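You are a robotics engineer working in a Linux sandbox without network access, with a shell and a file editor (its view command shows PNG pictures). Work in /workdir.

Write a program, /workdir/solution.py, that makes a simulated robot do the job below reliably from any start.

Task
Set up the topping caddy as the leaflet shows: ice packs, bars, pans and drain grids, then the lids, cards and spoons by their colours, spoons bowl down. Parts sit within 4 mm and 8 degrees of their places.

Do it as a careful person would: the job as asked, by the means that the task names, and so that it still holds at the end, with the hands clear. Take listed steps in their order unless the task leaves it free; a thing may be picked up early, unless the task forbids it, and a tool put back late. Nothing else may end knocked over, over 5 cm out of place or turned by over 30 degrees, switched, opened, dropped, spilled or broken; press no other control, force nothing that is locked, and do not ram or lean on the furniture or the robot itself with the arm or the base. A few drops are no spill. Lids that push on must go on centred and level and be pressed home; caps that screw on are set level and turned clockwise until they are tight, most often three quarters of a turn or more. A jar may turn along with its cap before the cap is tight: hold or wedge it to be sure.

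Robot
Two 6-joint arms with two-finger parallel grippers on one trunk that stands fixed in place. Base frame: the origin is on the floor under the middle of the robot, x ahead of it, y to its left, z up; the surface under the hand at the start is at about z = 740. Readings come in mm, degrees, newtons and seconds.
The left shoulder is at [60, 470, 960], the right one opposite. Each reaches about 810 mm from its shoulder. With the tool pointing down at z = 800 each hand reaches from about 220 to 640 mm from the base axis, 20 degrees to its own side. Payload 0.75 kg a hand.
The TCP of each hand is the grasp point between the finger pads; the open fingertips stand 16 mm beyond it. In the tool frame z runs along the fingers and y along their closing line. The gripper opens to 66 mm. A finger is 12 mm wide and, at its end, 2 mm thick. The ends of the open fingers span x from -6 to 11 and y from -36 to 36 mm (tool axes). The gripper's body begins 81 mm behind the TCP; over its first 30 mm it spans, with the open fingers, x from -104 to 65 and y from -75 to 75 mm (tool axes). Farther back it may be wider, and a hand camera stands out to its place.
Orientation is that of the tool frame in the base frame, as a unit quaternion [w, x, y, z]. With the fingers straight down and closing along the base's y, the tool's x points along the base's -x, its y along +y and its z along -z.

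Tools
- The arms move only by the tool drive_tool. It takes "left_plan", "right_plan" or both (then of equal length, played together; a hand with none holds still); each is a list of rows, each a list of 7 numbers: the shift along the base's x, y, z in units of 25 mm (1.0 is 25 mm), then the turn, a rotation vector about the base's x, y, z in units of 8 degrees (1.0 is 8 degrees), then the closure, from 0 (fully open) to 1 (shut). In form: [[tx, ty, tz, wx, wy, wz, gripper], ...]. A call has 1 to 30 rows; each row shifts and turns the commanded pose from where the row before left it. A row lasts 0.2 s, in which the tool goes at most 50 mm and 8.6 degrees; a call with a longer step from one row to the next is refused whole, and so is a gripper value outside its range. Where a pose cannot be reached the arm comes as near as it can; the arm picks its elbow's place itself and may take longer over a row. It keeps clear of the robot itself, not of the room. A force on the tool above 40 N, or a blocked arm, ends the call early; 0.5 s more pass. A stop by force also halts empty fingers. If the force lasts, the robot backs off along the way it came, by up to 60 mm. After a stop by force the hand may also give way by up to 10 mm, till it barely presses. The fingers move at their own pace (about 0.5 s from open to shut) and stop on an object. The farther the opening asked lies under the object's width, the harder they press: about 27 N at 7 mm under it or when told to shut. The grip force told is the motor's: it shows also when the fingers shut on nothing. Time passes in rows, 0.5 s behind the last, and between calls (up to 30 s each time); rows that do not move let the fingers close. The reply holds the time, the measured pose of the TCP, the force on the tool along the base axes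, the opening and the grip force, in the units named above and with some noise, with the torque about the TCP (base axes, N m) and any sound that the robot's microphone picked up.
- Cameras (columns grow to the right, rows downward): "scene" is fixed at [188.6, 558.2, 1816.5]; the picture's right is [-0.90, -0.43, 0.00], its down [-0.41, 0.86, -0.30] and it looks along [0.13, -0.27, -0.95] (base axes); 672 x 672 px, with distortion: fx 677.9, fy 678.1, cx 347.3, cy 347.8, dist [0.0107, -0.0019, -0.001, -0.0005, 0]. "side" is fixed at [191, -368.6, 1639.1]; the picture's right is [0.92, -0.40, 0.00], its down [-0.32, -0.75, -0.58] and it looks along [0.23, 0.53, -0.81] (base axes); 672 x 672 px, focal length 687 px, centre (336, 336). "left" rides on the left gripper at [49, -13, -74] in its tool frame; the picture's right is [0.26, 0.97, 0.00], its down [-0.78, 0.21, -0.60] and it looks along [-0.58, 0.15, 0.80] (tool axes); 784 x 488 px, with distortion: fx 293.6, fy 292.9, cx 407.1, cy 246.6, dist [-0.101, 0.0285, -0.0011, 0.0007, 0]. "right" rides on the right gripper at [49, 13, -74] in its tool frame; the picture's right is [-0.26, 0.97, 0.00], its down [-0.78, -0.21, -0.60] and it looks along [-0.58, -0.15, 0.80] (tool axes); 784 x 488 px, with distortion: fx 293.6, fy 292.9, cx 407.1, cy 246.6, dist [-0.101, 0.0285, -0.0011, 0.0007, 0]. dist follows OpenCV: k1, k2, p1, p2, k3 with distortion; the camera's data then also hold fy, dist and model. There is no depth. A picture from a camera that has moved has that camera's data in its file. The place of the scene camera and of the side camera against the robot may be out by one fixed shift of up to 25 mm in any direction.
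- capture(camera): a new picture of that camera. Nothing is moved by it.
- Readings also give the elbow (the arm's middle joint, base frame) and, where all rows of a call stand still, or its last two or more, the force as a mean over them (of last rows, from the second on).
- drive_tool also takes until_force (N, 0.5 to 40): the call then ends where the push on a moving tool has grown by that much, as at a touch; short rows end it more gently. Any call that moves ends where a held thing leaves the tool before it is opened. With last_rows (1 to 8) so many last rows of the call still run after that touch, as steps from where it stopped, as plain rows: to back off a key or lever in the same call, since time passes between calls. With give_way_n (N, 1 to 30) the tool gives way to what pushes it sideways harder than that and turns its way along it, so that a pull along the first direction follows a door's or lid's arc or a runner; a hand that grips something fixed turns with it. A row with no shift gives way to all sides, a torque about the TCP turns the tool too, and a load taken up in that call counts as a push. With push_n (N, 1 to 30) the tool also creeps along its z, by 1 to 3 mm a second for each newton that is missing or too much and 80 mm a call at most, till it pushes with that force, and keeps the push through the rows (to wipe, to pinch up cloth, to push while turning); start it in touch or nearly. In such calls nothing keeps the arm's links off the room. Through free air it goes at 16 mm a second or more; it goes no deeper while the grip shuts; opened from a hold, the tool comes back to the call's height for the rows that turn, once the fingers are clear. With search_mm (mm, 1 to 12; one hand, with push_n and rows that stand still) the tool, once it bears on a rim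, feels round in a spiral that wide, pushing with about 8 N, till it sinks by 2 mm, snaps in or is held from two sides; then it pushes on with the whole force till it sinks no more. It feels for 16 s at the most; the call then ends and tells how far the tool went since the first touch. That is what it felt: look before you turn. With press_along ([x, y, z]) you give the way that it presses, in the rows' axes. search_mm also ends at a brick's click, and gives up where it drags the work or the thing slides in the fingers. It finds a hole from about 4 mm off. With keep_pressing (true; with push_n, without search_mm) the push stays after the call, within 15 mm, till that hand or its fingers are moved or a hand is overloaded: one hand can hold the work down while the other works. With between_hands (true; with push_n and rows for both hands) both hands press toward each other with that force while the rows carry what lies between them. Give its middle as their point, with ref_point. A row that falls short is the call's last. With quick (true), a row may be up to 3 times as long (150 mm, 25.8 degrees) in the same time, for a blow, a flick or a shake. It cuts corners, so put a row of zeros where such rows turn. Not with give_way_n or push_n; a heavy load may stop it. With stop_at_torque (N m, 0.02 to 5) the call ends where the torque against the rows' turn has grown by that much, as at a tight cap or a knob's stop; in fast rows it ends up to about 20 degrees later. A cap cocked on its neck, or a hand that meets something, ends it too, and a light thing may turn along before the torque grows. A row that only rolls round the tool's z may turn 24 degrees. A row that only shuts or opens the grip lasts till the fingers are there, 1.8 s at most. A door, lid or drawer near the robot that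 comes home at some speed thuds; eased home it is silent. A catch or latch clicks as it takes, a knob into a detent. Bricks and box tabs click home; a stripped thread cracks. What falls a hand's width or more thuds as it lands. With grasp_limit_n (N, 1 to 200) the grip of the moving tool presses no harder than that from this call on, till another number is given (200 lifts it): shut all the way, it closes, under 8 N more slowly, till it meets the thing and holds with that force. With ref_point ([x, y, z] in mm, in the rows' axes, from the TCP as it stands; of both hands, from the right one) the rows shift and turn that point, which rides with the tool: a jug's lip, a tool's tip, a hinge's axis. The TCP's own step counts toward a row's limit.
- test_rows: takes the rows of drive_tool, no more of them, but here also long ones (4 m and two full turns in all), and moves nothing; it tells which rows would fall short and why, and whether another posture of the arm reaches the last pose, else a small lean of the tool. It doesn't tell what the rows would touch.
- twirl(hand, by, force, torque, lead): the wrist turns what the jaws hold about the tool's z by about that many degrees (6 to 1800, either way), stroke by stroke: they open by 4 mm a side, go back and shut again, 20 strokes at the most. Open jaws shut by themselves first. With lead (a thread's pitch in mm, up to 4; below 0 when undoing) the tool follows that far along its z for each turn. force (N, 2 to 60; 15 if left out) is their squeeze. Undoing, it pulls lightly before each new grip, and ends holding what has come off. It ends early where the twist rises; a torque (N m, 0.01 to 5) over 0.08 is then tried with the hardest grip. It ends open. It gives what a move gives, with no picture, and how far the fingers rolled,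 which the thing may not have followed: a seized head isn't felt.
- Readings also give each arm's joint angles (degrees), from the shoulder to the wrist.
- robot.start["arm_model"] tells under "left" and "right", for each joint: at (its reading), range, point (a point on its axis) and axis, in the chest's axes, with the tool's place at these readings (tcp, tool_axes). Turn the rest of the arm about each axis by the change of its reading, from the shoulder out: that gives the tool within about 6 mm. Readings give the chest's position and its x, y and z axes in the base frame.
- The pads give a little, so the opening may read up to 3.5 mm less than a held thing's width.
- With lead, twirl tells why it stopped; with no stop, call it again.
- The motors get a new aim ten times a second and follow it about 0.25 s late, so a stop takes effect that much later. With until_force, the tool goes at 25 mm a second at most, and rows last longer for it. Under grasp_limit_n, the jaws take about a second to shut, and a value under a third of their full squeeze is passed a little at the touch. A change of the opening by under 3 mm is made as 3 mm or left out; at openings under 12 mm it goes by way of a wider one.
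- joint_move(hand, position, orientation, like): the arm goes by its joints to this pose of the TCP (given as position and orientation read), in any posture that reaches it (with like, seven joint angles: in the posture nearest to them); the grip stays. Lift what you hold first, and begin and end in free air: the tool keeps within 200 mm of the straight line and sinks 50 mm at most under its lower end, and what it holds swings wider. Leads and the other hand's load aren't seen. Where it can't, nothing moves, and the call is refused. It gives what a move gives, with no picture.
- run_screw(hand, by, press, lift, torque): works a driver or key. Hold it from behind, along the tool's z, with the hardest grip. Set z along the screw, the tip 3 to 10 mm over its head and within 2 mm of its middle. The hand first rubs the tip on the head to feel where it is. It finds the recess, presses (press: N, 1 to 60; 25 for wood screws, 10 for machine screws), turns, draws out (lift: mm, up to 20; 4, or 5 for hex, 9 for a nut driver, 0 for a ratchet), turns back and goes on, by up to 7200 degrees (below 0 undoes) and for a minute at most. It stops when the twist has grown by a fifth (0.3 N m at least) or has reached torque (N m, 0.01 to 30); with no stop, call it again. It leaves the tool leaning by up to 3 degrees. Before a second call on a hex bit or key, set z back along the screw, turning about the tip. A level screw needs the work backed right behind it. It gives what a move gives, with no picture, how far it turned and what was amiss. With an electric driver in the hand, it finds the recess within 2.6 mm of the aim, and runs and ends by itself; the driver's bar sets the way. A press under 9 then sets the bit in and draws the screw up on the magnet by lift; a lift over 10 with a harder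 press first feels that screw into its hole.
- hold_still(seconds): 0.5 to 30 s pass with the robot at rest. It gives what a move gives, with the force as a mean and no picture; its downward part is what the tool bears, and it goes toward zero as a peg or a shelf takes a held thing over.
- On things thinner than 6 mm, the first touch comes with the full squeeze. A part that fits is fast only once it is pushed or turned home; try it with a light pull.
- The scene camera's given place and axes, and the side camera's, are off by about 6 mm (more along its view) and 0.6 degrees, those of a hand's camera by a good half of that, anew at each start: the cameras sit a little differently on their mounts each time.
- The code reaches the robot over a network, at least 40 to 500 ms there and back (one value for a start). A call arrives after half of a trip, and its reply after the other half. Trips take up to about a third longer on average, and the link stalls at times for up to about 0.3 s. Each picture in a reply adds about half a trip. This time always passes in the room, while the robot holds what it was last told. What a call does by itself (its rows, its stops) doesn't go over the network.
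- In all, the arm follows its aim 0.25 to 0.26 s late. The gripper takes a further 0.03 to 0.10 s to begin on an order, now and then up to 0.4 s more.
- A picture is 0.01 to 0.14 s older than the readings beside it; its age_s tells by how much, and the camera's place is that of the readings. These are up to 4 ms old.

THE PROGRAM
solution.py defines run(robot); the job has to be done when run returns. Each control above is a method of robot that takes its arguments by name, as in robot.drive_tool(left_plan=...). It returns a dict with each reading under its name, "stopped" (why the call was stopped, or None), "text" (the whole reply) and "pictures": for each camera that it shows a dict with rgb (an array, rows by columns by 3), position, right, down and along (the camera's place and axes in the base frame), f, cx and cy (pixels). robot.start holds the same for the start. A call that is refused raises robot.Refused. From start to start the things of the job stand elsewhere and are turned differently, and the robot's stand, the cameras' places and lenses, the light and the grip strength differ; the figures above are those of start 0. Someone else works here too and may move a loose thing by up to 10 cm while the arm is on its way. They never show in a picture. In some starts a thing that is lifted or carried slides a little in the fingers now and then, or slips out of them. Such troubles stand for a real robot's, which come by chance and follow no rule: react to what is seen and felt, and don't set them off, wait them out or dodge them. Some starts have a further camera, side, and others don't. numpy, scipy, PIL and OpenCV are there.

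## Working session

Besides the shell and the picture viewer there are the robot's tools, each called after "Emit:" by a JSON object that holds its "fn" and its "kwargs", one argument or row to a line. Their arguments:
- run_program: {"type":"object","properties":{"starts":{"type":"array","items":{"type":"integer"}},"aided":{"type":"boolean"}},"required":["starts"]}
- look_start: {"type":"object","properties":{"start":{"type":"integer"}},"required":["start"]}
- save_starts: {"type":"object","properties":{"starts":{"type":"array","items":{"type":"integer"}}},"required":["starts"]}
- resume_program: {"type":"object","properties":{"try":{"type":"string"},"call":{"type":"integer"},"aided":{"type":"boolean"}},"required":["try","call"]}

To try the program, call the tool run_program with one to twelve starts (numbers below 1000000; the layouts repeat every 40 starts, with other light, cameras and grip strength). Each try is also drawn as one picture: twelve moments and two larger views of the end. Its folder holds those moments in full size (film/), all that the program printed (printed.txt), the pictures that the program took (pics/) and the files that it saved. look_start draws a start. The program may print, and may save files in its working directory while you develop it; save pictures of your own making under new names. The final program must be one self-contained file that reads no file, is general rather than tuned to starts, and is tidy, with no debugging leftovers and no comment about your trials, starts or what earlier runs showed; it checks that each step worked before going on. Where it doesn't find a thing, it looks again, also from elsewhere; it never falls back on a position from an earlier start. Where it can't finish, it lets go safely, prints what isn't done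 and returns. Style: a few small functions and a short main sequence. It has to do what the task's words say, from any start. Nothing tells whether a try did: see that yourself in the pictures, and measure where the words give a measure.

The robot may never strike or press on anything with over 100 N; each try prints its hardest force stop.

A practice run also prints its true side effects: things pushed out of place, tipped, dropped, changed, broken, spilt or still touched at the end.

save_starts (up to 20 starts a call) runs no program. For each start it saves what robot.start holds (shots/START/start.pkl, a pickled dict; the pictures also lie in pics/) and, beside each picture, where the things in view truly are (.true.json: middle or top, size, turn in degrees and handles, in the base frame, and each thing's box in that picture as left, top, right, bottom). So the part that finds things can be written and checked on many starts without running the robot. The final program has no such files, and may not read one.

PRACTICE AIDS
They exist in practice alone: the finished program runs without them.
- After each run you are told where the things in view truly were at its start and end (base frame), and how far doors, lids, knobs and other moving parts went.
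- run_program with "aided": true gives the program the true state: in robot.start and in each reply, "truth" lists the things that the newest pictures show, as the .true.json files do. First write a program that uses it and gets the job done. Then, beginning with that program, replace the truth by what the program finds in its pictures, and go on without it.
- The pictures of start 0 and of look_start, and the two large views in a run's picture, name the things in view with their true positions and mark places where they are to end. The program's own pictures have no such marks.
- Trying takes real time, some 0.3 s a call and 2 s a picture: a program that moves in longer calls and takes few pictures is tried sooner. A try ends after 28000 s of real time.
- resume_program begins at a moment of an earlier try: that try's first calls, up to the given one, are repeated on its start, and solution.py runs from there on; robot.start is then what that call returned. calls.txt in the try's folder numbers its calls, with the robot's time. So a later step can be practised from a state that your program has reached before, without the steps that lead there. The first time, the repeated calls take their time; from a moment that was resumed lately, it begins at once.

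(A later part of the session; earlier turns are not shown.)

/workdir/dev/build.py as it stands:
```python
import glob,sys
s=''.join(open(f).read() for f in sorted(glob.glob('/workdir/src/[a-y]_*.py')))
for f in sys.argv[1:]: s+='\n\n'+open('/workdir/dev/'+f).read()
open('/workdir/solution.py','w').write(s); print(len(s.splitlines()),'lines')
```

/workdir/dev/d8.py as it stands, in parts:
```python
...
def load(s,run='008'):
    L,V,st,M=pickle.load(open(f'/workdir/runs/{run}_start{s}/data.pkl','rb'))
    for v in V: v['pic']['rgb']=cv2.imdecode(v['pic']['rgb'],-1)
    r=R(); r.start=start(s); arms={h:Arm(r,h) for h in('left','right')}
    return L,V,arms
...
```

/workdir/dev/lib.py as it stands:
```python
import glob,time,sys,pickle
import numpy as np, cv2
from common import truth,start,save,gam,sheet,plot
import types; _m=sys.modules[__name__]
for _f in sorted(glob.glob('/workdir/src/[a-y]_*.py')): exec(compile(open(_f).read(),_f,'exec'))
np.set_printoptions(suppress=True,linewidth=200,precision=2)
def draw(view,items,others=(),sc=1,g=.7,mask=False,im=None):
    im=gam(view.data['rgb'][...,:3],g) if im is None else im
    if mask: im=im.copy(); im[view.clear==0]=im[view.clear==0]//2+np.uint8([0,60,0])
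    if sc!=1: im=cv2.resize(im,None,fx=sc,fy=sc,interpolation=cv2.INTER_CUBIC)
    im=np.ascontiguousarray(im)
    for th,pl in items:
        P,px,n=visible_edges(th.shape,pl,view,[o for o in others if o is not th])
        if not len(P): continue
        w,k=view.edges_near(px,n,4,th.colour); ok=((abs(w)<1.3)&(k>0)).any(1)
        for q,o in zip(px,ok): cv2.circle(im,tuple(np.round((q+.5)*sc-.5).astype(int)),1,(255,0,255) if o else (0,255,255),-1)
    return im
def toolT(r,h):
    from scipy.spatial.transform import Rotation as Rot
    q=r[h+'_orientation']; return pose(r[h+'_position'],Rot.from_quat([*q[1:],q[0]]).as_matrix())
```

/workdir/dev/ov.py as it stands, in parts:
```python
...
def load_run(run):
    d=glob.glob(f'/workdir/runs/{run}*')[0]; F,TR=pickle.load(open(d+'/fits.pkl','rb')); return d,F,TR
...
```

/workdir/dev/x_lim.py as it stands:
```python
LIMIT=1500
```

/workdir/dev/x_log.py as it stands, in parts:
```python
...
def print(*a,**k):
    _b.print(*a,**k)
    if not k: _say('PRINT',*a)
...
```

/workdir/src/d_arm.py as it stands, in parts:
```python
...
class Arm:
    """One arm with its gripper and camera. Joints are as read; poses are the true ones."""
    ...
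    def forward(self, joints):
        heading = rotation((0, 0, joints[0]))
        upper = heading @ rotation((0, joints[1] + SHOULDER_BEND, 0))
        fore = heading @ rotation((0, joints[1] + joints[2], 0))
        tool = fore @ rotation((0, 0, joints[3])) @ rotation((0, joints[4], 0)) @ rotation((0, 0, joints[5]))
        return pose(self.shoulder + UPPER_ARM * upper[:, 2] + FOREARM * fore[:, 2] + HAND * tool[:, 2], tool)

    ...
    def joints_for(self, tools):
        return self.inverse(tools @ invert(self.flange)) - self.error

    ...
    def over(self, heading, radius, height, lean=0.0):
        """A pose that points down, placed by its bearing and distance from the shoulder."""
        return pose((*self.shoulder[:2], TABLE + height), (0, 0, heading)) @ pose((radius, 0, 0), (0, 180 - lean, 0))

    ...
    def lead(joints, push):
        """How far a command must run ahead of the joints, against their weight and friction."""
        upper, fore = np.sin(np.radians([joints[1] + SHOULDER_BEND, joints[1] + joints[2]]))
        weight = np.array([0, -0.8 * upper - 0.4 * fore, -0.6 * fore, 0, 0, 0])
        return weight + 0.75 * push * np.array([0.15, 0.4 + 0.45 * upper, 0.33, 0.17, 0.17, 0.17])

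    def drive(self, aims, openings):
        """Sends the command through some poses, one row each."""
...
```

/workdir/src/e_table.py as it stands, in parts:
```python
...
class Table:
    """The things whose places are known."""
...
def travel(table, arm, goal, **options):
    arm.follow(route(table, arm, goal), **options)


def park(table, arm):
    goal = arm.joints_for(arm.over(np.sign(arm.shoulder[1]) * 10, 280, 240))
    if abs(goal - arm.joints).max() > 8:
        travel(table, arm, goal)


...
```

```bash
cd /workdir/runs/010_start11; awk '{c=substr($3,2)+0} c>=283 && c<=362' log.txt | cut -c1-200
```

```text
 237  528 c283    fit#165 bar pic [283] sup 0.91 n 144 [ 1.2  0.9 -0.2  1.5  1.8 -0.8]
 237  528 c283    close_on 
 238  530 c284      L to [298.3  61.9 796.3] d 21 miss [ 3.  -1.5  2.1] [-0.3  0.   0. ] q [-58  36  89  -5  54  31] gap 22.9 F [ 0 -1  2] 
 238  532 c285      L to [298.2  61.6 784.3] d 14 miss [-0.7  0.3  0.7] [ 0.  -0.  -0.4] q [-58  37  90  -4  53  31] gap 22.9 F [ 0 -1  1] 
 239  534 c286      L to [298.1  61.1 764.3] d 21 miss [-0.9  0.3 -0.4] [-0.1 -0.1  0.1] q [-59  39  90  -4  50  31] gap 22.9 F [-1  2  2] C
 239  536 c287      L grip 0 gap 10.8 force 32.8 moved [-0.2 -0.   0.1 -0.2 -0.   0. ]
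 240  538 c288    L to [298.1  61.1 794.3] d 31 miss [-1.6  1.9 -7.7] [0.8 0.1 0.3] q [-59  37  89  -4  54  30] gap 10.8 F [ 1 -1 -3] 
 241  538 c289    fit#166 bar pic [289] sup 0.73 n 112 [-0.   0.9  0.6 -2.9 -0.  -0.3]
 241  538 c289  plan 
 241  538 c289   -> ('seat', 'left', np.float64(0.1), array([ 466.1,  125.2,  798.1,   -0.2,   -0. , -101.4]), 'hold', array([   0.3,  -15.4,   20.1, -125.5,  126.2,   -3.3]))
 241  538 c289  seat 
 242  542 c290    L to [451.  128.  852.2] d 180 miss [ 2.  -0.6  7.8] [-0.3 -1.5  0.3] q [-39  37  72  -5  68 -29] gap 10.8 F [1 1 1] 
 243  542 c291    fit#167 bar pic [291] sup 0.85 n 107 [ 0.   0.3  1.7 -0.8 -3.   0.4]
 243  542 c291    fit#168 caddy pic [291] sup 0.81 n 258 [-0.4  1.   0.1 -0.1 -0.1 -0.1]
 243  542 c291    lower 
 244  544 c292      L to [452.6 128.1 834.9] d 25 miss [-2.2 -0.6 -2.2] [ 0.5  0.1 -0.1] q [-39  42  70  -8  70 -28] gap 10.8 F [-5  4  1] 
 244  545 c293      L to [452.6 128.1 834.9] d 3 miss [ 0.3 -0.5 -1.7] [-0.2 -0.1 -0.2] q [-38  42  70  -8  70 -27] gap 10.8 F [ 2 -1 -2] 
 245  546 c294      L to [452.6 128.1 834.9] d 2 miss [ 0.8  0.8 -0.3] [-0.   0.1  0.1] q [-38  42  69  -8  70 -27] gap 10.8 F [ 0  0 -2] 
 245  548 c295      L to [452.6 128.1 834.9] d 1 miss [ 0.2  1.1 -1.7] [-0.   0.   0.3] q [-38  42  70  -8  70 -27] gap 10.8 F [ 6 -5 -2] 
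 246  549 c296      L to [452.6 128.1 834.9] d 2 miss [-1.3  0.4 -1.2] [0.3 0.2 0. ] q [-38  42  70  -8  70 -27] gap 10.8 F [-1  0 -3] 
 246  550 c297      L to [452.6 128.1 826.9] d 7 miss [ 0.2 -2.   5.2] [-0.4 -0.3 -0.2] q [-38  42  70  -9  69 -27] gap 10.8 F [-1  2  1] C
 246  550 c297     -> False
 247  552 c298    L to [452.6 128.1 846.9] d 15 miss [-0.4 -0.5 -1.4] [-0.1  0.   0. ] q [-38  41  69  -8  71 -27] gap 10.8 F [ 0 -1 -4] 
 247  552 c299    fit#169 bar pic [299] sup 0.85 n 110 [ 2.7  0.1  2.2 -0.2 -2.7  0.3]
 247  552 c299    lower 
 248  554 c300      L to [456.  127.5 836.7] d 10 miss [ 0.5 -0.7  5.9] [-0.5 -0.6 -0.2] q [-38  43  66 -10  74 -26] gap 10.8 F [-6  4  0] 
 248  555 c301      L to [456.  127.5 836.7] d 6 miss [ 0.2 -0.3  0.3] [-0.   0.   0.4] q [-38  44  65 -10  75 -27] gap 10.8 F [-6  4  0] 
 248  556 c302      L to [456.  127.5 836.7] d 0 miss [-0.5  0.2 -1.3] [ 0.2  0.2 -0.2] q [-38  44  65 -10  75 -26] gap 10.8 F [-2  1  0] 
 249  558 c303      L to [456.  127.5 836.7] d 1 miss [ 0.2  0.6 -1.8] [0.2 0.  0.3] q [-38  44  65 -10  75 -27] gap 10.8 F [ 4 -3 -1] 
 249  559 c304      L to [456.  127.5 836.7] d 2 miss [-0.6  0.4 -0.3] [ 0.1  0.4 -0.2] q [-38  44  65 -10  75 -26] gap 10.8 F [ 0 -1 -3] 
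 250  561 c305      L to [456.  127.5 828.7] d 8 miss [ 2.1 -1.3  4.8] [-0.5 -0.6 -0.2] q [-38  44  65 -10  74 -26] gap 10.8 F [0 0 2] C
 250  561 c305     -> False
 250  562 c306    L to [456.  127.5 848.7] d 15 miss [ 0.8  0.3 -1.7] [-0.1 -0.6  0.1] q [-38  43  65  -9  75 -27] gap 10.8 F [ 1 -1 -4] 
 251  562 c307    fit#170 bar pic [307] sup 0.83 n 110 [ 2.1  0.1  1.   0.1 -0.6  0.1]
 251  562 c307    lower 
 251  564 c308      L to [458.  125.8 837.4] d 10 miss [-1.1 -0.8  6. ] [-0.3  0.1 -0.2] q [-38  44  63 -10  77 -26] gap 10.8 F [-5  4 -1] 
 252  566 c309      L to [458.  125.8 837.4] d 6 miss [-0.3  0.3 -2.2] [0.1 0.1 0.1] q [-37  45  63 -10  76 -27] gap 10.8 F [-4  2  1] 
 252  567 c310      L to [458.  125.8 837.4] d 2 miss [ 0.1 -0.1 -1.5] [ 0.1  0.1 -0.3] q [-38  45  63 -10  76 -26] gap 10.8 F [ 1 -1 -3] 
 253  568 c311      L to [458.  125.8 837.4] d 1 miss [ 0.6  0.1 -1. ] [-0.1  0.2  0.2] q [-37  45  63 -10  77 -27] gap 10.8 F [ 2 -3 -2] 
 253  569 c312      L to [458.  125.8 837.4] d 1 miss [ 0.7  0.7 -0.8] [0.  0.1 0.3] q [-37  45  63 -10  76 -27] gap 10.8 F [ 5 -4 -1] 
 254  571 c313      L to [458.  125.8 829.4] d 7 miss [ 0.5 -0.8  3.9] [-0.1 -0.4 -0.2] q [-38  45  63 -10  75 -26] gap 10.8 F [-2  3  1] C
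 254  571 c313     -> False
 254  573 c314    L to [458.3 127.  849.4] d 16 miss [-0.7 -0.8 -1.1] [ 0.1 -0.2 -0.3] q [-38  44  63 -10  78 -27] gap 10.8 F [ 1  0 -4] 
 255  573 c315    fit#171 bar pic [315] sup 0.82 n 110 [ 0.2  0.   0.2  0.1 -0.   0. ]
 255  573 c315    lower 
 255  575 c316      L to [458.8 128.  837.6] d 11 miss [ 0.9 -1.1  5.2] [-0.2 -0.3 -0.2] q [-37  44  63 -10  77 -26] gap 10.8 F [-2  1  0] 
 256  576 c317      L to [458.8 128.  837.6] d 5 miss [ 0.9 -1.2  1.5] [-0.4 -0.2  0.2] q [-37  45  63 -10  76 -26] gap 10.8 F [ 1 -1  1] 
 256  577 c318      L to [458.8 128.  837.6] d 2 miss [-0.4  1.3 -1.6] [0.1 0.1 0.1] q [-37  45  64 -10  76 -26] gap 10.8 F [ 1 -1  0] 
 257  578 c319      L to [458.8 128.  837.6] d 2 miss [-0.6  1.4 -0.2] [ 0.3  0.4 -0.1] q [-37  45  63 -10  77 -26] gap 10.8 F [-2  2  0] 
 257  579 c320      L to [458.8 128.  837.6] d 2 miss [ 0.3 -1.  -0.8] [-0.1 -0.2 -0.1] q [-37  45  63 -10  76 -26] gap 10.8 F [ 5 -4  0] 
 257  581 c321      L to [458.8 128.  829.6] d 7 miss [-0.3 -1.5  3.8] [-0.3 -0.1 -0. ] q [-37  45  64 -10  75 -26] gap 10.8 F [ 2 -1  1] C
 257  581 c321     -> False
 258  583 c322    L to [458.5 126.9 849.6] d 16 miss [-0.2  0.8 -3.8] [0.2 0.3 0.3] q [-37  44  62 -10  78 -27] gap 10.8 F [ 1 -1 -4] 
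 259  583 c323    fit#172 bar pic [323] sup 0.81 n 108 [ 0.5 -0.   0.2  0.1 -0.4  0.1]
 259  583 c323    lower 
 259  584 c324      L to [460.3 126.5 837.7] d 9 miss [-0.  -1.6  6.1] [-0.4 -0.3  0.1] q [-37  45  62 -10  78 -27] gap 10.8 F [-4  4  0] 
 259  586 c325      L to [460.3 126.5 837.7] d 6 miss [ 0.8 -0.4  1.1] [-0.2 -0.3 -0.3] q [-37  45  62 -10  77 -26] gap 10.8 F [1 0 2] 
 260  587 c326      L to [460.3 126.5 837.7] d 1 miss [-0.9  1.  -1.4] [ 0.3  0.2 -0. ] q [-37  46  62 -10  78 -27] gap 10.8 F [-3  3  0] 
 260  588 c327      L to [460.3 126.5 837.7] d 2 miss [ 2.2 -1.7  2.1] [-0.3 -0.3  0.1] q [-37  46  61 -10  78 -27] gap 10.8 F [ 2 -2 -1] 
 261  589 c328      L to [460.3 126.5 837.7] d 4 miss [-0.5  0.9 -2.5] [ 0.1  0.1 -0. ] q [-37  46  62 -10  77 -26] gap 10.8 F [ 6 -4 -1] 
 261  591 c329      L to [460.3 126.5 829.7] d 6 miss [-0.5  1.   3.3] [ 0.2  0.2 -0. ] q [-37  46  62 -10  77 -26] gap 10.8 F [-2  2  3] C
 261  591 c329     -> False
 262  593 c330    L to [459.1 126.8 849.7] d 17 miss [-1.   1.9 -5.9] [0.7 0.9 0.1] q [-37  45  61 -10  79 -27] gap 10.8 F [ 0 -1 -3] 
 262  593 c331    fit#173 bar pic [331] sup 0.83 n 109 [-0.8  0.  -0.   0.1 -0.3  0.1]
 262  593 c331    lower 
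 263  594 c332      L to [457.2 127.1 837.7] d 6 miss [ 1.  -0.9  2.9] [-0.2 -0.3  0.1] q [-37  45  62 -10  77 -27] gap 10.8 F [ 7 -5 -1] 
 263  595 c333      L to [457.2 127.1 837.7] d 3 miss [-1.2 -0.8 -0.2] [-0.4 -0.1 -0.3] q [-37  45  63 -10  77 -26] gap 10.8 F [ 2 -1  1] 
 263  596 c334      L to [457.2 127.1 837.7] d 1 miss [-1.   0.7  0.5] [ 0.1 -0.1 -0.1] q [-37  45  63 -10  77 -27] gap 10.8 F [-5  3 -1] 
 264  598 c335      L to [457.2 127.1 837.7] d 1 miss [ 0.8 -0.5  3.1] [-0.2 -0.3  0.2] q [-37  45  63 -10  77 -27] gap 10.8 F [-6  3  0] 
 264  599 c336      L to [457.2 127.1 837.7] d 3 miss [ 0.3 -0.1  0.8] [-0.  -0.1  0.2] q [-37  45  63 -10  77 -27] gap 10.8 F [ 2 -1  1] 
 265  601 c337      L to [457.2 127.1 829.7] d 9 miss [0.8 0.3 2. ] [-0.3 -0.2 -0.3] q [-37  45  63 -10  76 -26] gap 10.8 F [-3  3  2] C
 265  602 c338      L to [457.2 127.1 821.7] d 10 miss [ 1.9 -1.   6.6] [-0.5 -0.6 -0.2] q [-37  46  63 -10  75 -26] gap 10.8 F [-1  2  8] C
 265  602 c338     -> False
 266  604 c339    L to [458.4 126.9 849.7] d 21 miss [-0.8  0.8 -4.4] [ 0.4  0.5 -0.1] q [-37  45  61 -10  79 -27] gap 10.8 F [-1  0 -4] 
 267  604 c340    fit#174 bar pic [340] sup 0.86 n 111 [ 0.2 -0.   0.3  0.1 -2.8 -0.3]
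 267  604 c340  PRINT the bar does not go in
 267  604 c340  plan 
 267  604 c340   -> ('seat', 'left', np.float64(0.1), array([ 467.1,  125.4,  798.2,   -0.2,   -0.1, -101.4]), 'hold', array([   0.4,   -8.1,   24.5,  123.6, -123.7,   14.6]))
 267  604 c340  seat 
 268  606 c341    L to [459.1 126.7 856.8] d 12 miss [-1.4 -0.4  1.6] [ 0.1 -0.1 -0.4] q [-37  46  57 -11  85 -26] gap 10.8 F [-7  4 -1] 
 268  606 c342    fit#175 bar pic [342] sup 0.80 n 111 [ 0.8  0.   0.3  0.   0.2 -0. ]
 268  606 c342    fit#176 caddy pic [342] sup 0.81 n 326 [ 0.4 -0.6 -0.2 -0.2 -0.2  0. ]
 268  606 c342    lower 
 269  608 c343      L to [459.4 126.3 837.6] d 21 miss [ 2.5 -1.1  4.1] [-0.7 -0.6 -0.1] q [-37  47  58 -11  82 -26] gap 10.8 F [ 1 -1  1] 
 269  610 c344      L to [459.4 126.3 837.6] d 5 miss [-0.   2.  -2.1] [0.3 0.4 0.2] q [-37  48  58 -11  82 -26] gap 10.8 F [-2  2  0] 
 270  611 c345      L to [459.4 126.3 837.6] d 3 miss [ 0.3  0.4 -1.6] [0.2 0.1 0.1] q [-37  48  58 -11  82 -26] gap 10.8 F [ 5 -4 -1] 
 270  612 c346      L to [459.4 126.3 837.6] d 2 miss [-1.2 -1.  -1.4] [ 0.2  0.1 -0.2] q [-37  48  58 -11  82 -26] gap 10.8 F [ 3 -2 -2] 
 270  613 c347      L to [459.4 126.3 837.6] d 2 miss [-0.4 -0.4 -0.9] [-0.1  0.3  0.2] q [-37  48  58 -11  82 -26] gap 10.8 F [ 7 -6 -2] 
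 271  615 c348      L to [459.4 126.3 829.6] d 7 miss [-0.1  1.2  0.2] [-0.2 -0.2 -0.2] q [-37  48  59 -11  80 -25] gap 10.8 F [ 5 -4  2] C
 272  617 c349      L to [459.4 126.3 821.6] d 8 miss [ 2.6 -0.3  7.2] [-0.7 -0.9 -0.1] q [-37  48  59 -11  79 -25] gap 10.8 F [-3  3  1] C
 272  617 c349     -> False
 272  619 c350    L to [459.4 126.3 849.6] d 21 miss [-0.   1.7 -0.5] [ 0.  -0.3  0.2] q [-37  47  58 -11  83 -26] gap 10.8 F [ 0  1 -3] 
 273  619 c351    fit#177 bar pic [351] sup 0.83 n 113 [-0.7 -0.   0.1  0.1 -2.1 -0.2]
 273  619 c351    lower 
 274  621 c352      L to [459.1 126.4 837.7] d 12 miss [ 0.6 -1.1  5.8] [-0.4 -0.2 -0.1] q [-37  49  54 -12  86 -25] gap 10.8 F [-5  5  1] 
 274  622 c353      L to [459.1 126.4 837.7] d 6 miss [ 1.  -0.5  1.4] [-0.2 -0.2  0.1] q [-37  50  55 -12  85 -26] gap 10.8 F [ 0 -1  1] 
 274  623 c354      L to [459.1 126.4 837.7] d 2 miss [-0.8  0.6 -1.3] [0.3 0.1 0.1] q [-37  50  55 -11  85 -26] gap 10.8 F [ 2 -2  0] 
 275  624 c355      L to [459.1 126.4 837.7] d 2 miss [ 1.  -1.4  3.8] [-0.2 -0.1 -0.3] q [-37  50  54 -12  86 -25] gap 10.8 F [-4  3 -2] 
 275  625 c356      L to [459.1 126.4 837.7] d 4 miss [ 0.3  0.5 -2.4] [-0.1 -0.2 -0.1] q [-37  50  55 -12  85 -25] gap 10.8 F [ 1  0 -2] 
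 276  627 c357      L to [459.1 126.4 829.7] d 6 miss [-0.6  1.3 -0.5] [-0.   0.2  0.3] q [-37  50  56 -12  84 -25] gap 10.8 F [-4  3  3] C
 276  629 c358      L to [459.1 126.4 821.7] d 8 miss [0.7 1.5 1.5] [ 0.2 -0.1  0.2] q [-37  51  56 -11  83 -25] gap 10.8 F [-4  4  3] C
 276  629 c358     -> True
 276  629 c358    let_go 
 277  630 c359      L grip 23.8 gap 23.9 force 0.0 moved [ 0.2 -0.5  3.1  0.2  0.3  0. ]
 277  632 c360      L to [464.1 128.2 842.7] d 23 miss [-1.4 -0.1 -5.1] [0.5 0.5 0.5] q [-36  51  53 -11  87 -26] gap 23.9 F [ 5 -4 -1] 
 278  635 c361      L to [471.6 128.8 876.9] d 40 miss [2.3 0.6 1.8] [-0.1 -0.2 -0.2] q [-36  50  46 -11  94 -26] gap 65.7 F [ 0 -2 -1] 
 279  635 c362    fit#178 caddy pic [362] sup 0.85 n 418 [ 0.2  0.3  0.1 -0.1 -0.3  0. ]
 279  635 c362    fit#179 bar pic [362] sup 0.94 n 141 [ 1.4  0.  -0.6  2.  -1.2  0.2]
 279  635 c362  DONE bar [-0.3  0.4 -0.1  2.1 -1.   0.3]
 279  635 c362  FILL pan -76.0
 279  635 c362  plan 
 279  635 c362   -> ('seat', 'left', np.float64(1.5), array([489.2, 236.7, 773.7,  -0.1,   0.3,  78.6]), 'hold', array([ -2.6, -56.1,  58.3, 180. ,   0. ,   0. ]))
 279  635 c362  pick 
```

```bash
cd /workdir/runs/010_start11; awk '{c=substr($3,2)+0} c>=558 && c<=600' log.txt | cut -c1-200
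```

```text
      yellow card [591.7 374.  737.7   1.4   0.2  90.2]
      red card [591.3 464.9 739.6   1.9   0.7  89.4]
      card holder [591.7 374.  744.    0.    0.   90.2]
      card holder [591.3 464.9 744.    0.    0.   89.4]
 396  935 c558    L to [377.6 -93.2 819.8] d 356 miss [-1.1 -1.4  5.6] [-0.9 -0.7 -0.2] q [-54  55  51 -26  53  45] gap 65.7 F [ 0 -2  2] 
 396  935 c559    fit#218 drain grid pic [559] sup 0.96 n 291 [ 0.1  2.   3.3 -2.1  1.8 -0.5]
 396  935 c559    close_on 
 397  938 c560      L to [ 373.5 -102.7  802.5] d 24 miss [ 0.2 -0.1 -1.3] [-0.1  0.4  0.4] q [-55  57  52 -27  49  46] gap 15.5 F [0 1 0] 
 397  939 c561      L to [ 373.3 -108.8  792.1] d 11 miss [ 0.9  0.4 -1.6] [ 0.4 -0.1  0.2] q [-56  60  49 -26  49  45] gap 15.5 F [-5  7  1] 
 398  941 c562      L to [ 372.9 -118.8  774.8] d 19 miss [-0.1  0.6 -0. ] [ 0.  -0.  -0.2] q [-56  64  44 -26  49  45] gap 15.5 F [-5  8  2] C
 398  943 c563      L grip 0 gap 3.7 force 32.9 moved [-0.3  0.1  0.2 -0.  -0.2  0. ]
 399  945 c564    L to [ 372.9 -118.8  804.8] d 30 miss [-2.1  0.8 -8.3] [ 0.2  0.4 -0.6] q [-56  61  44 -25  52  44] gap 3.7 F [ 2 -3 -2] 
 400  945 c565    fit#219 drain grid pic [565] sup 0.90 n 204 [ 0.1  0.1 -0.6 -0.   0.4 -0.1]
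 400  945 c565  plan 
 400  945 c565   -> ('seat', 'left', np.float64(1.3), array([471.9, 161.3, 777. ,  -0.1,   0.3,  78.5]), 'hold', array([   2.9,    0.1,   29.3, -173.7,    0.2,   47.1]))
 400  945 c565  seat 
 401  949 c566    L to [472.5 164.4 875.3] d 310 miss [2.8 0.6 3.7] [0.9 0.4 0.1] q [-25  33  82 -37  63  90] gap 3.7 F [ 2 -1  1] 
 402  949 c567    fit#220 drain grid pic [567] sup 0.95 n 202 [-0.3 -0.1  0.3 -0.  -0.1  0.3]
 402  949 c567    fit#221 caddy pic [567] sup 0.92 n 37 [-0.5  1.2  0.1  0.  -0.   0.1]
 402  949 c567    lower 
 403  951 c568      L to [473.8 164.7 856.5] d 23 miss [ 0.2 -1.   4.6] [-0.3 -0.6  0.1] q [-25  33  85 -39  58  93] gap 3.7 F [ 1 -1  0] 
 403  952 c569      L to [473.8 164.7 856.5] d 5 miss [-2.   0.6 -0.8] [0.1 0.3 0. ] q [-25  34  85 -39  59  93] gap 3.7 F [-4  3  0] 
 404  953 c570      L to [473.8 164.7 856.5] d 2 miss [ 0.3  0.5 -0.7] [ 0.1 -0.1 -0.4] q [-25  34  85 -38  59  93] gap 3.7 F [-1  1  0] 
 404  954 c571      L to [473.8 164.7 856.5] d 1 miss [ 1.4 -0.2 -1. ] [ 0.2 -0.   0.5] q [-25  34  85 -38  59  92] gap 3.7 F [ 5 -2 -2] 
 405  956 c572      L to [473.8 164.7 856.5] d 2 miss [-2.2 -0.2 -1.7] [-0.1  0.3 -0. ] q [-25  34  85 -39  59  93] gap 3.7 F [ 7 -2 -1] 
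 405  957 c573      L to [473.8 164.7 848.5] d 7 miss [-0.2  0.6  3.8] [-0.1 -0.1  0.1] q [-24  34  85 -39  58  93] gap 3.7 F [-4  2  2] C
 405  957 c573     -> False
 406  959 c574    L to [473.8 164.7 868.5] d 16 miss [-0.6  1.6 -2.3] [0.1 0.1 0.2] q [-24  33  85 -38  60  92] gap 3.7 F [ 0  0 -3] 
 407  959 c575    fit#222 drain grid pic [575] sup 0.96 n 203 [ 0.5  0.1 -0.3  0.1 -0.1 -0.4]
 407  959 c575    lower 
 407  961 c576      L to [473.5 164.1 856.4] d 10 miss [1.6 0.2 5.9] [-0.2 -0.2  0. ] q [-24  34  84 -38  59  93] gap 3.7 F [1 0 1] 
 408  962 c577      L to [473.5 164.1 856.4] d 6 miss [ 1.8 -1.   1.3] [-0.4 -0.4 -0. ] q [-25  34  85 -39  58  93] gap 3.7 F [ 1 -1  1] 
 408  963 c578      L to [473.5 164.1 856.4] d 2 miss [-0.7  0.4 -1.8] [ 0.   0.2 -0.1] q [-25  34  85 -39  59  93] gap 3.7 F [-1  0  0] 
 408  964 c579      L to [473.5 164.1 856.4] d 2 miss [-1.7  0.1 -2.3] [0.4 0.4 0.1] q [-25  34  85 -38  59  93] gap 3.7 F [-1  0 -2] 
 409  966 c580      L to [473.5 164.1 856.4] d 3 miss [ 1.4 -0.5  0.6] [-0.1 -0.2 -0.1] q [-25  34  85 -38  59  93] gap 3.7 F [-2  0 -2] 
 410  967 c581      L to [473.5 164.1 848.4] d 9 miss [ 1.5 -0.1  4. ] [-0.3 -0.5 -0.2] q [-25  34  85 -39  58  94] gap 3.7 F [2 0 2] C
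 410  967 c581     -> False
 410  969 c582    L to [473.5 164.1 868.4] d 16 miss [-1.2 -0.1 -2.7] [0.2 0.1 0.1] q [-25  33  85 -38  60  92] gap 3.7 F [ 1  0 -3] 
 411  969 c583    fit#223 drain grid pic [583] sup 0.98 n 202 [ 0.1  0.  -0.1 -0.   0.2 -0.1]
 411  969 c583    lower 
 412  971 c584      L to [473.3 162.9 856.4] d 10 miss [ 1.3 -0.6  6.2] [-0.1 -0.4  0.1] q [-25  34  84 -38  59  93] gap 3.7 F [0 0 0] 
 412  972 c585      L to [473.3 162.9 856.4] d 6 miss [ 0.1 -0.3 -0.4] [-0.2 -0.1 -0.2] q [-25  34  85 -39  59  94] gap 3.7 F [0 0 1] 
 412  973 c586      L to [473.3 162.9 856.4] d 0 miss [-1.9  1.  -2.6] [0.2 0.3 0.1] q [-25  34  85 -39  58  93] gap 3.7 F [ 6 -3 -2] 
 413  975 c587      L to [473.3 162.9 856.4] d 3 miss [ 0.4 -0.4  0.7] [-0.  -0.   0.1] q [-25  34  85 -39  59  93] gap 3.7 F [-2  1 -2] 
 413  976 c588      L to [473.3 162.9 856.4] d 1 miss [-0.3 -0.2  0.1] [-0.   0.2 -0.4] q [-25  34  84 -39  59  93] gap 3.7 F [0 0 1] 
 414  978 c589      L to [473.3 162.9 848.4] d 8 miss [ 1.4 -1.   4.4] [-0.2 -0.3 -0. ] q [-25  35  85 -39  58  94] gap 3.7 F [0 1 3] C
 414  978 c589     -> False
 415  980 c590    L to [473.5 164.1 868.4] d 16 miss [ 0.2 -0.8 -3.6] [-0.1 -0.1  0.4] q [-25  33  85 -38  59  92] gap 3.7 F [ 2 -2 -2] 
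 415  980 c591    fit#224 drain grid pic [591] sup 0.98 n 203 [-0.1 -0.   0.2 -0.2 -0.2  0.1]
 415  980 c591    lower 
 416  981 c592      L to [473.8 165.3 856.5] d 9 miss [0.1 0.4 5.9] [-0.1 -0.3 -0.3] q [-24  33  85 -38  59  93] gap 3.7 F [1 0 1] 
 416  982 c593      L to [473.8 165.3 856.5] d 6 miss [-0.  -0.1 -1.5] [0.  0.2 0.1] q [-24  34  85 -38  59  93] gap 3.7 F [-2  2  0] 
 417  983 c594      L to [473.8 165.3 856.5] d 2 miss [-0.1 -0.  -1.6] [0.  0.2 0.1] q [-24  34  85 -38  59  93] gap 3.7 F [ 3  0 -1] 
 417  985 c595      L to [473.8 165.3 856.5] d 2 miss [-1.7  0.5 -1.9] [ 0.1  0.3 -0.3] q [-24  34  85 -38  59  93] gap 3.7 F [ 2  0 -2] 
 418  986 c596      L to [473.8 165.3 856.5] d 3 miss [ 2.1  0.5 -1. ] [ 0.3 -0.2  0.3] q [-24  34  84 -38  59  93] gap 3.7 F [ 1  0 -1] 
 418  988 c597      L to [473.8 165.3 848.5] d 7 miss [ 0.9 -1.8  6.1] [-0.4 -0.7 -0.3] q [-25  34  85 -39  58  94] gap 3.7 F [2 0 1] C
 418  988 c597     -> False
 419  990 c598    L to [473.6 164.2 868.5] d 14 miss [-1.1  0.5 -1. ] [-0.1 -0.   0. ] q [-25  33  85 -38  60  92] gap 3.7 F [ 1  0 -2] 
 419  990 c599    fit#225 drain grid pic [599] sup 0.97 n 203 [ 0.  -0.  -0.   0.2  0.  -0.1]
 419  990 c599    lower 
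 420  991 c600      L to [474.7 163.9 856.5] d 11 miss [-0.3 -0.9  5.2] [-0.3  0.1 -0.3] q [-25  34  84 -38  60  93] gap 3.7 F [-2  0  1] 
```

```bash
cd /workdir; cat dev/x_probe.py; cat > dev/x_probe2.py <<'EOF'
import pickle
def run(robot):
    table, arms = Table(), [Arm(robot, "left"), Arm(robot, "right")]
    for a in arms:
        a.aim=a.forward(a.joints+a.lead(a.joints,0)); a.sag=np.zeros(6)
    park(table,arms[1]); a=arms[0]; rng=np.random.default_rng(1); out=[]
    for heading,radius in((-30,470),(0,330)):
        base=a.joints_for(a.over(heading,radius,130,10)); travel(table,a,base)
        s=np.array([1,1,1,1,-1,1.])
        def go(rows,hold=3):
            aims=[a.forward(q) for q in rows]; a.drive(aims+aims[-1:]*hold,[66]*(len(aims)+hold))
        for name,shares,size in(('eased',[.1,.3,.5,.7,.85,.95,1],1.5),('even',[1/3,2/3,1],1.5),('single',[1],1.5),('eased',[.1,.3,.5,.7,.85,.95,1],.5),('single',[1],.5)):
            for k in range(9):
                c=base+rng.uniform(-.4,.4,6)
                back=s*(size+2*np.array([.12,.85,.37,.1,.1,.1]))
                go([c-back],2)
                go([c-back*(1-x) for x in shares])
                q1=a.joints.copy()
                go([c],0)
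                out.append((heading,name,size,c,q1,a.joints.copy()))
    pickle.dump(out,open('probe.pkl','wb'))
EOF
python dev/build.py x_probe2.py x_guard.py x_lim.py
```

```text
import pickle
def run(robot):
    a=Arm(robot,'left'); L=[]
    a.aim=a.forward(a.joints+a.lead(a.joints,0))
    q=a.joints_for(a.over(-30,480,170,15)); 
    a.drive([a.forward(x) for x in np.linspace(a.joints,q,12)],[66]*12)
    def rec(tag,c,r): L.append((tag,c.copy(),a.inverse(reading_pose(r,'left')),r['left_joint angles'],r['time_s'],r['left_position']))
    for i in range(8): rec('hold',q,robot.hold_still(seconds=.5))
    class P:
        def drive_tool(s,**k): s.r=robot.drive_tool(**k); return s.r
    p=a.robot=P()
    for j,step in((0,.08),(1,.3),(2,.2),(3,.15),(4,.15),(5,.15)):
        for k in [*range(1,9),*range(7,-9,-1),*range(-7,1)]:
            c=q.copy(); c[j]+=k*step; a.drive([a.forward(c)],[66]); rec(j,c,p.r)
    rng=np.random.default_rng(0)
    for n in(1,4):
      for i in range(30):
        c0=c; c=q+rng.normal(size=6)*[1,2,2,1.5,1.5,1.5]; a.drive([a.forward(x) for x in np.linspace(c0,c,n+1)[1:]],[66]*n); rec('r%d'%n,c,p.r); rec('h%d'%n,c,robot.hold_still(seconds=.5))
    pickle.dump(L,open('L.pkl','wb'))
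LIMIT=400
1557 lines
```

Emit:
{"fn": "run_program", "kwargs": {
  "starts": [0],
  "aided": true
}}

```text
start 0: the program ran to its end; ended at 365 s after 273 calls; force stops 0; side effects: none; picture: runs/012_start0/film.png
truly, at the start (base frame, mm): topping caddy middle [416.0, 248.0, 775.0], turned -22.0 degrees; ice pack middle [512.0, 42.0, 754.0], turned -93.0 degrees; pan bar middle [362.0, -138.0, 756.0], turned -90.0 degrees; ice pack middle [512.0, -36.0, 754.0], turned -87.0 degrees; pan bar middle [362.0, -174.0, 756.0], turned -90.0 degrees; topping pan middle [352.0, 660.0, 769.0], turned -90.0 degrees; drain grid middle [357.0, 44.0, 758.0], turned -90.0 degrees; yellow pan lid middle [493.0, 566.0, 758.0], turned -90.0 degrees; cheese card middle [584.0, 479.0, 764.0], turned -90.0 degrees; yellow topping spoon middle [530.0, -134.0, 753.0], turned 90.0 degrees; topping pan middle [352.0, 566.0, 769.0], turned -90.0 degrees; drain grid middle [357.0, -22.0, 758.0], turned -90.0 degrees; green pan lid middle [494.0, 472.0, 758.0], turned -90.0 degrees; chives card middle [583.0, 655.0, 764.0], turned -90.0 degrees; green topping spoon middle [530.0, -172.0, 753.0], turned 90.0 degrees; topping pan middle [353.0, 472.0, 769.0], turned -90.0 degrees
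truly, at the end (base frame, mm): topping caddy middle [416.0, 248.0, 775.0], turned -22.0 degrees; ice pack middle [512.0, 42.0, 754.0], turned -93.0 degrees; pan bar middle [362.0, -138.0, 756.0], turned -90.0 degrees; ice pack middle [512.0, -36.0, 754.0], turned -87.0 degrees; pan bar middle [362.0, -174.0, 756.0], turned -90.0 degrees; topping pan middle [352.0, 660.0, 769.0], turned -90.0 degrees; drain grid middle [357.0, 44.0, 758.0], turned -90.0 degrees; yellow pan lid middle [493.0, 566.0, 758.0], turned -90.0 degrees; cheese card middle [584.0, 479.0, 764.0], turned -90.0 degrees; yellow topping spoon middle [530.0, -134.0, 753.0], turned 90.0 degrees; topping pan middle [352.0, 566.0, 769.0], turned -90.0 degrees; drain grid middle [357.0, -22.0, 758.0], turned -90.0 degrees; green pan lid middle [494.0, 472.0, 758.0], turned -90.0 degrees; chives card middle [583.0, 655.0, 764.0], turned -90.0 degrees; green topping spoon middle [530.0, -172.0, 753.0], turned 90.0 degrees; topping pan middle [353.0, 472.0, 769.0], turned -90.0 degrees
calls 273 real 95 s, in robot 95 s, cpu 1 s alarm True
```

```bash
cd /workdir; python - <<'EOF'
import pickle,numpy as np,itertools
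np.set_printoptions(suppress=True,linewidth=200,precision=2)
L=pickle.load(open('runs/012_start0/probe.pkl','rb'))
for k,g in itertools.groupby(L,key=lambda e:e[:3]):
    g=list(g); d=np.array([e[3]-e[4] for e in g]); d2=np.array([e[3]-e[5] for e in g])
    print(k,'mean',d.mean(0),'std',d.std(0),'| later mean',d2.mean(0),'std',d2.std(0))
EOF
```

```text
(-30, 'eased', 1.5) mean [ 0.03 -0.35 -0.08  0.3  -0.26 -0.21] std [0.09 0.09 0.14 0.12 0.13 0.31] | later mean [ 0.03 -0.35 -0.13  0.3  -0.21 -0.22] std [0.09 0.09 0.14 0.12 0.13 0.31]
(-30, 'even', 1.5) mean [ 0.03 -0.21 -0.25  0.29 -0.18 -0.16] std [0.14 0.11 0.23 0.15 0.25 0.17] | later mean [ 0.03 -0.22 -0.28  0.29 -0.16 -0.17] std [0.14 0.1  0.22 0.15 0.24 0.17]
(-30, 'single', 1.5) mean [ 0.07 -0.07 -0.25  0.3  -0.41 -0.07] std [0.09 0.19 0.21 0.1  0.22 0.14] | later mean [ 0.07 -0.09 -0.27  0.29 -0.4  -0.07] std [0.11 0.18 0.22 0.11 0.27 0.15]
(-30, 'eased', 0.5) mean [ 0.05 -0.18 -0.3   0.21 -0.06 -0.15] std [0.04 0.07 0.1  0.07 0.13 0.09] | later mean [ 0.05 -0.18 -0.32  0.21 -0.06 -0.14] std [0.05 0.07 0.09 0.08 0.13 0.11]
(-30, 'single', 0.5) mean [ 0.04 -0.28 -0.2   0.16 -0.23 -0.01] std [0.09 0.16 0.13 0.13 0.13 0.13] | later mean [ 0.04 -0.3  -0.21  0.16 -0.25 -0.03] std [0.08 0.15 0.11 0.11 0.12 0.12]
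(0, 'eased', 1.5) mean [-0.05 -0.26  0.01  0.25 -0.2  -0.14] std [0.1  0.08 0.07 0.16 0.15 0.2 ] | later mean [-0.06 -0.28  0.01  0.25 -0.23 -0.13] std [0.11 0.09 0.09 0.16 0.16 0.19]
(0, 'even', 1.5) mean [-0.11 -0.11 -0.01  0.51 -0.32 -0.37] std [0.15 0.12 0.12 0.19 0.15 0.21] | later mean [-0.11 -0.11 -0.04  0.51 -0.32 -0.38] std [0.15 0.12 0.11 0.19 0.15 0.2 ]
(0, 'single', 1.5) mean [-0.19 -0.24  0.22  0.56 -0.48 -0.5 ] std [0.14 0.18 0.31 0.13 0.26 0.21] | later mean [-0.19 -0.26  0.21  0.57 -0.5  -0.51] std [0.14 0.17 0.31 0.13 0.27 0.22]
(0, 'eased', 0.5) mean [-0.1  -0.37  0.1   0.34 -0.24 -0.36] std [0.08 0.09 0.07 0.18 0.13 0.25] | later mean [-0.1  -0.39  0.09  0.34 -0.25 -0.35] std [0.08 0.11 0.1  0.18 0.16 0.24]
(0, 'single', 0.5) mean [-0.11 -0.33  0.1   0.3  -0.43 -0.29] std [0.2  0.12 0.16 0.12 0.17 0.27] | later mean [-0.13 -0.35  0.07  0.32 -0.4  -0.31] std [0.2  0.1  0.15 0.13 0.15 0.27]
```

```bash
cd /workdir/dev; cat > ev.py <<'EOF'
"""ev.py RUN [kind] : logged fits against the truth, in the caddy's axes"""
from ov import *
KEY={'ice pack':'ice','bar':'pan bar','pan':'topping pan','drain grid':'grid','lid':'lid','card':'card','spoon':'spoon','caddy':'caddy'}
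def cases(run,whos=('look_at','look_at_held','hand_over')):
    d,F,TR=load_run(run); cad=None
    for i,f in enumerate(F):
        if f['shape']=='caddy' and f['support']>.6 and f['who'] in('look_at_caddy',): cad=f['place']
        if f['who'] not in whos or f['shape'] not in KEY: continue
        data,vp=f['views'][0]; tr=TR.get(data['call']) or []
        toB=np.eye(4)
        if f['who']=='look_at_held': toB=None
        yield d,i,f,tr,cad
def base_of(f,run_arms=None):
    return f['views'][0][0].get('base')
if __name__=='__main__':
    d,F,TR=load_run(sys.argv[1])
    f=F[167]; print(f['views'][0][0].keys()); print(TR[291][:3])
EOF
python ev.py 010_start11; grep -A1 "^ *[0-9]* *[0-9]* c[0-9]*  -> (array" ../runs/010_start11/log.txt | head -3 | cut -c1-600
```

```text
dict_keys(['position', 'right', 'down', 'along', 'f', 'cx', 'cy', 'fy', 'dist', 'model', 'age_s', 'call', 'n', 'side', 'gap', 'mount', 'joints'])
[{'name': 'topping caddy', 'centre': [465.0, 161.0, 775.0], 'size': [244.0, 202.0, 70.0], 'yaw': -101.0, 'tilt': 0, 'foot_top_z': [740.0, 810.0]}, {'name': 'ice pack', 'centre': [483.0, 209.0, 762.0], 'size': [50.0, 95.0, 20.0], 'yaw': -101.0, 'tilt': 0, 'foot_top_z': [752.0, 772.0]}, {'name': 'pan bar', 'centre': [479.0, 198.0, 804.0], 'size': [12.0, 125.0, 12.0], 'yaw': 79.0, 'tilt': 0, 'foot_top_z': [798.0, 810.0]}]
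```

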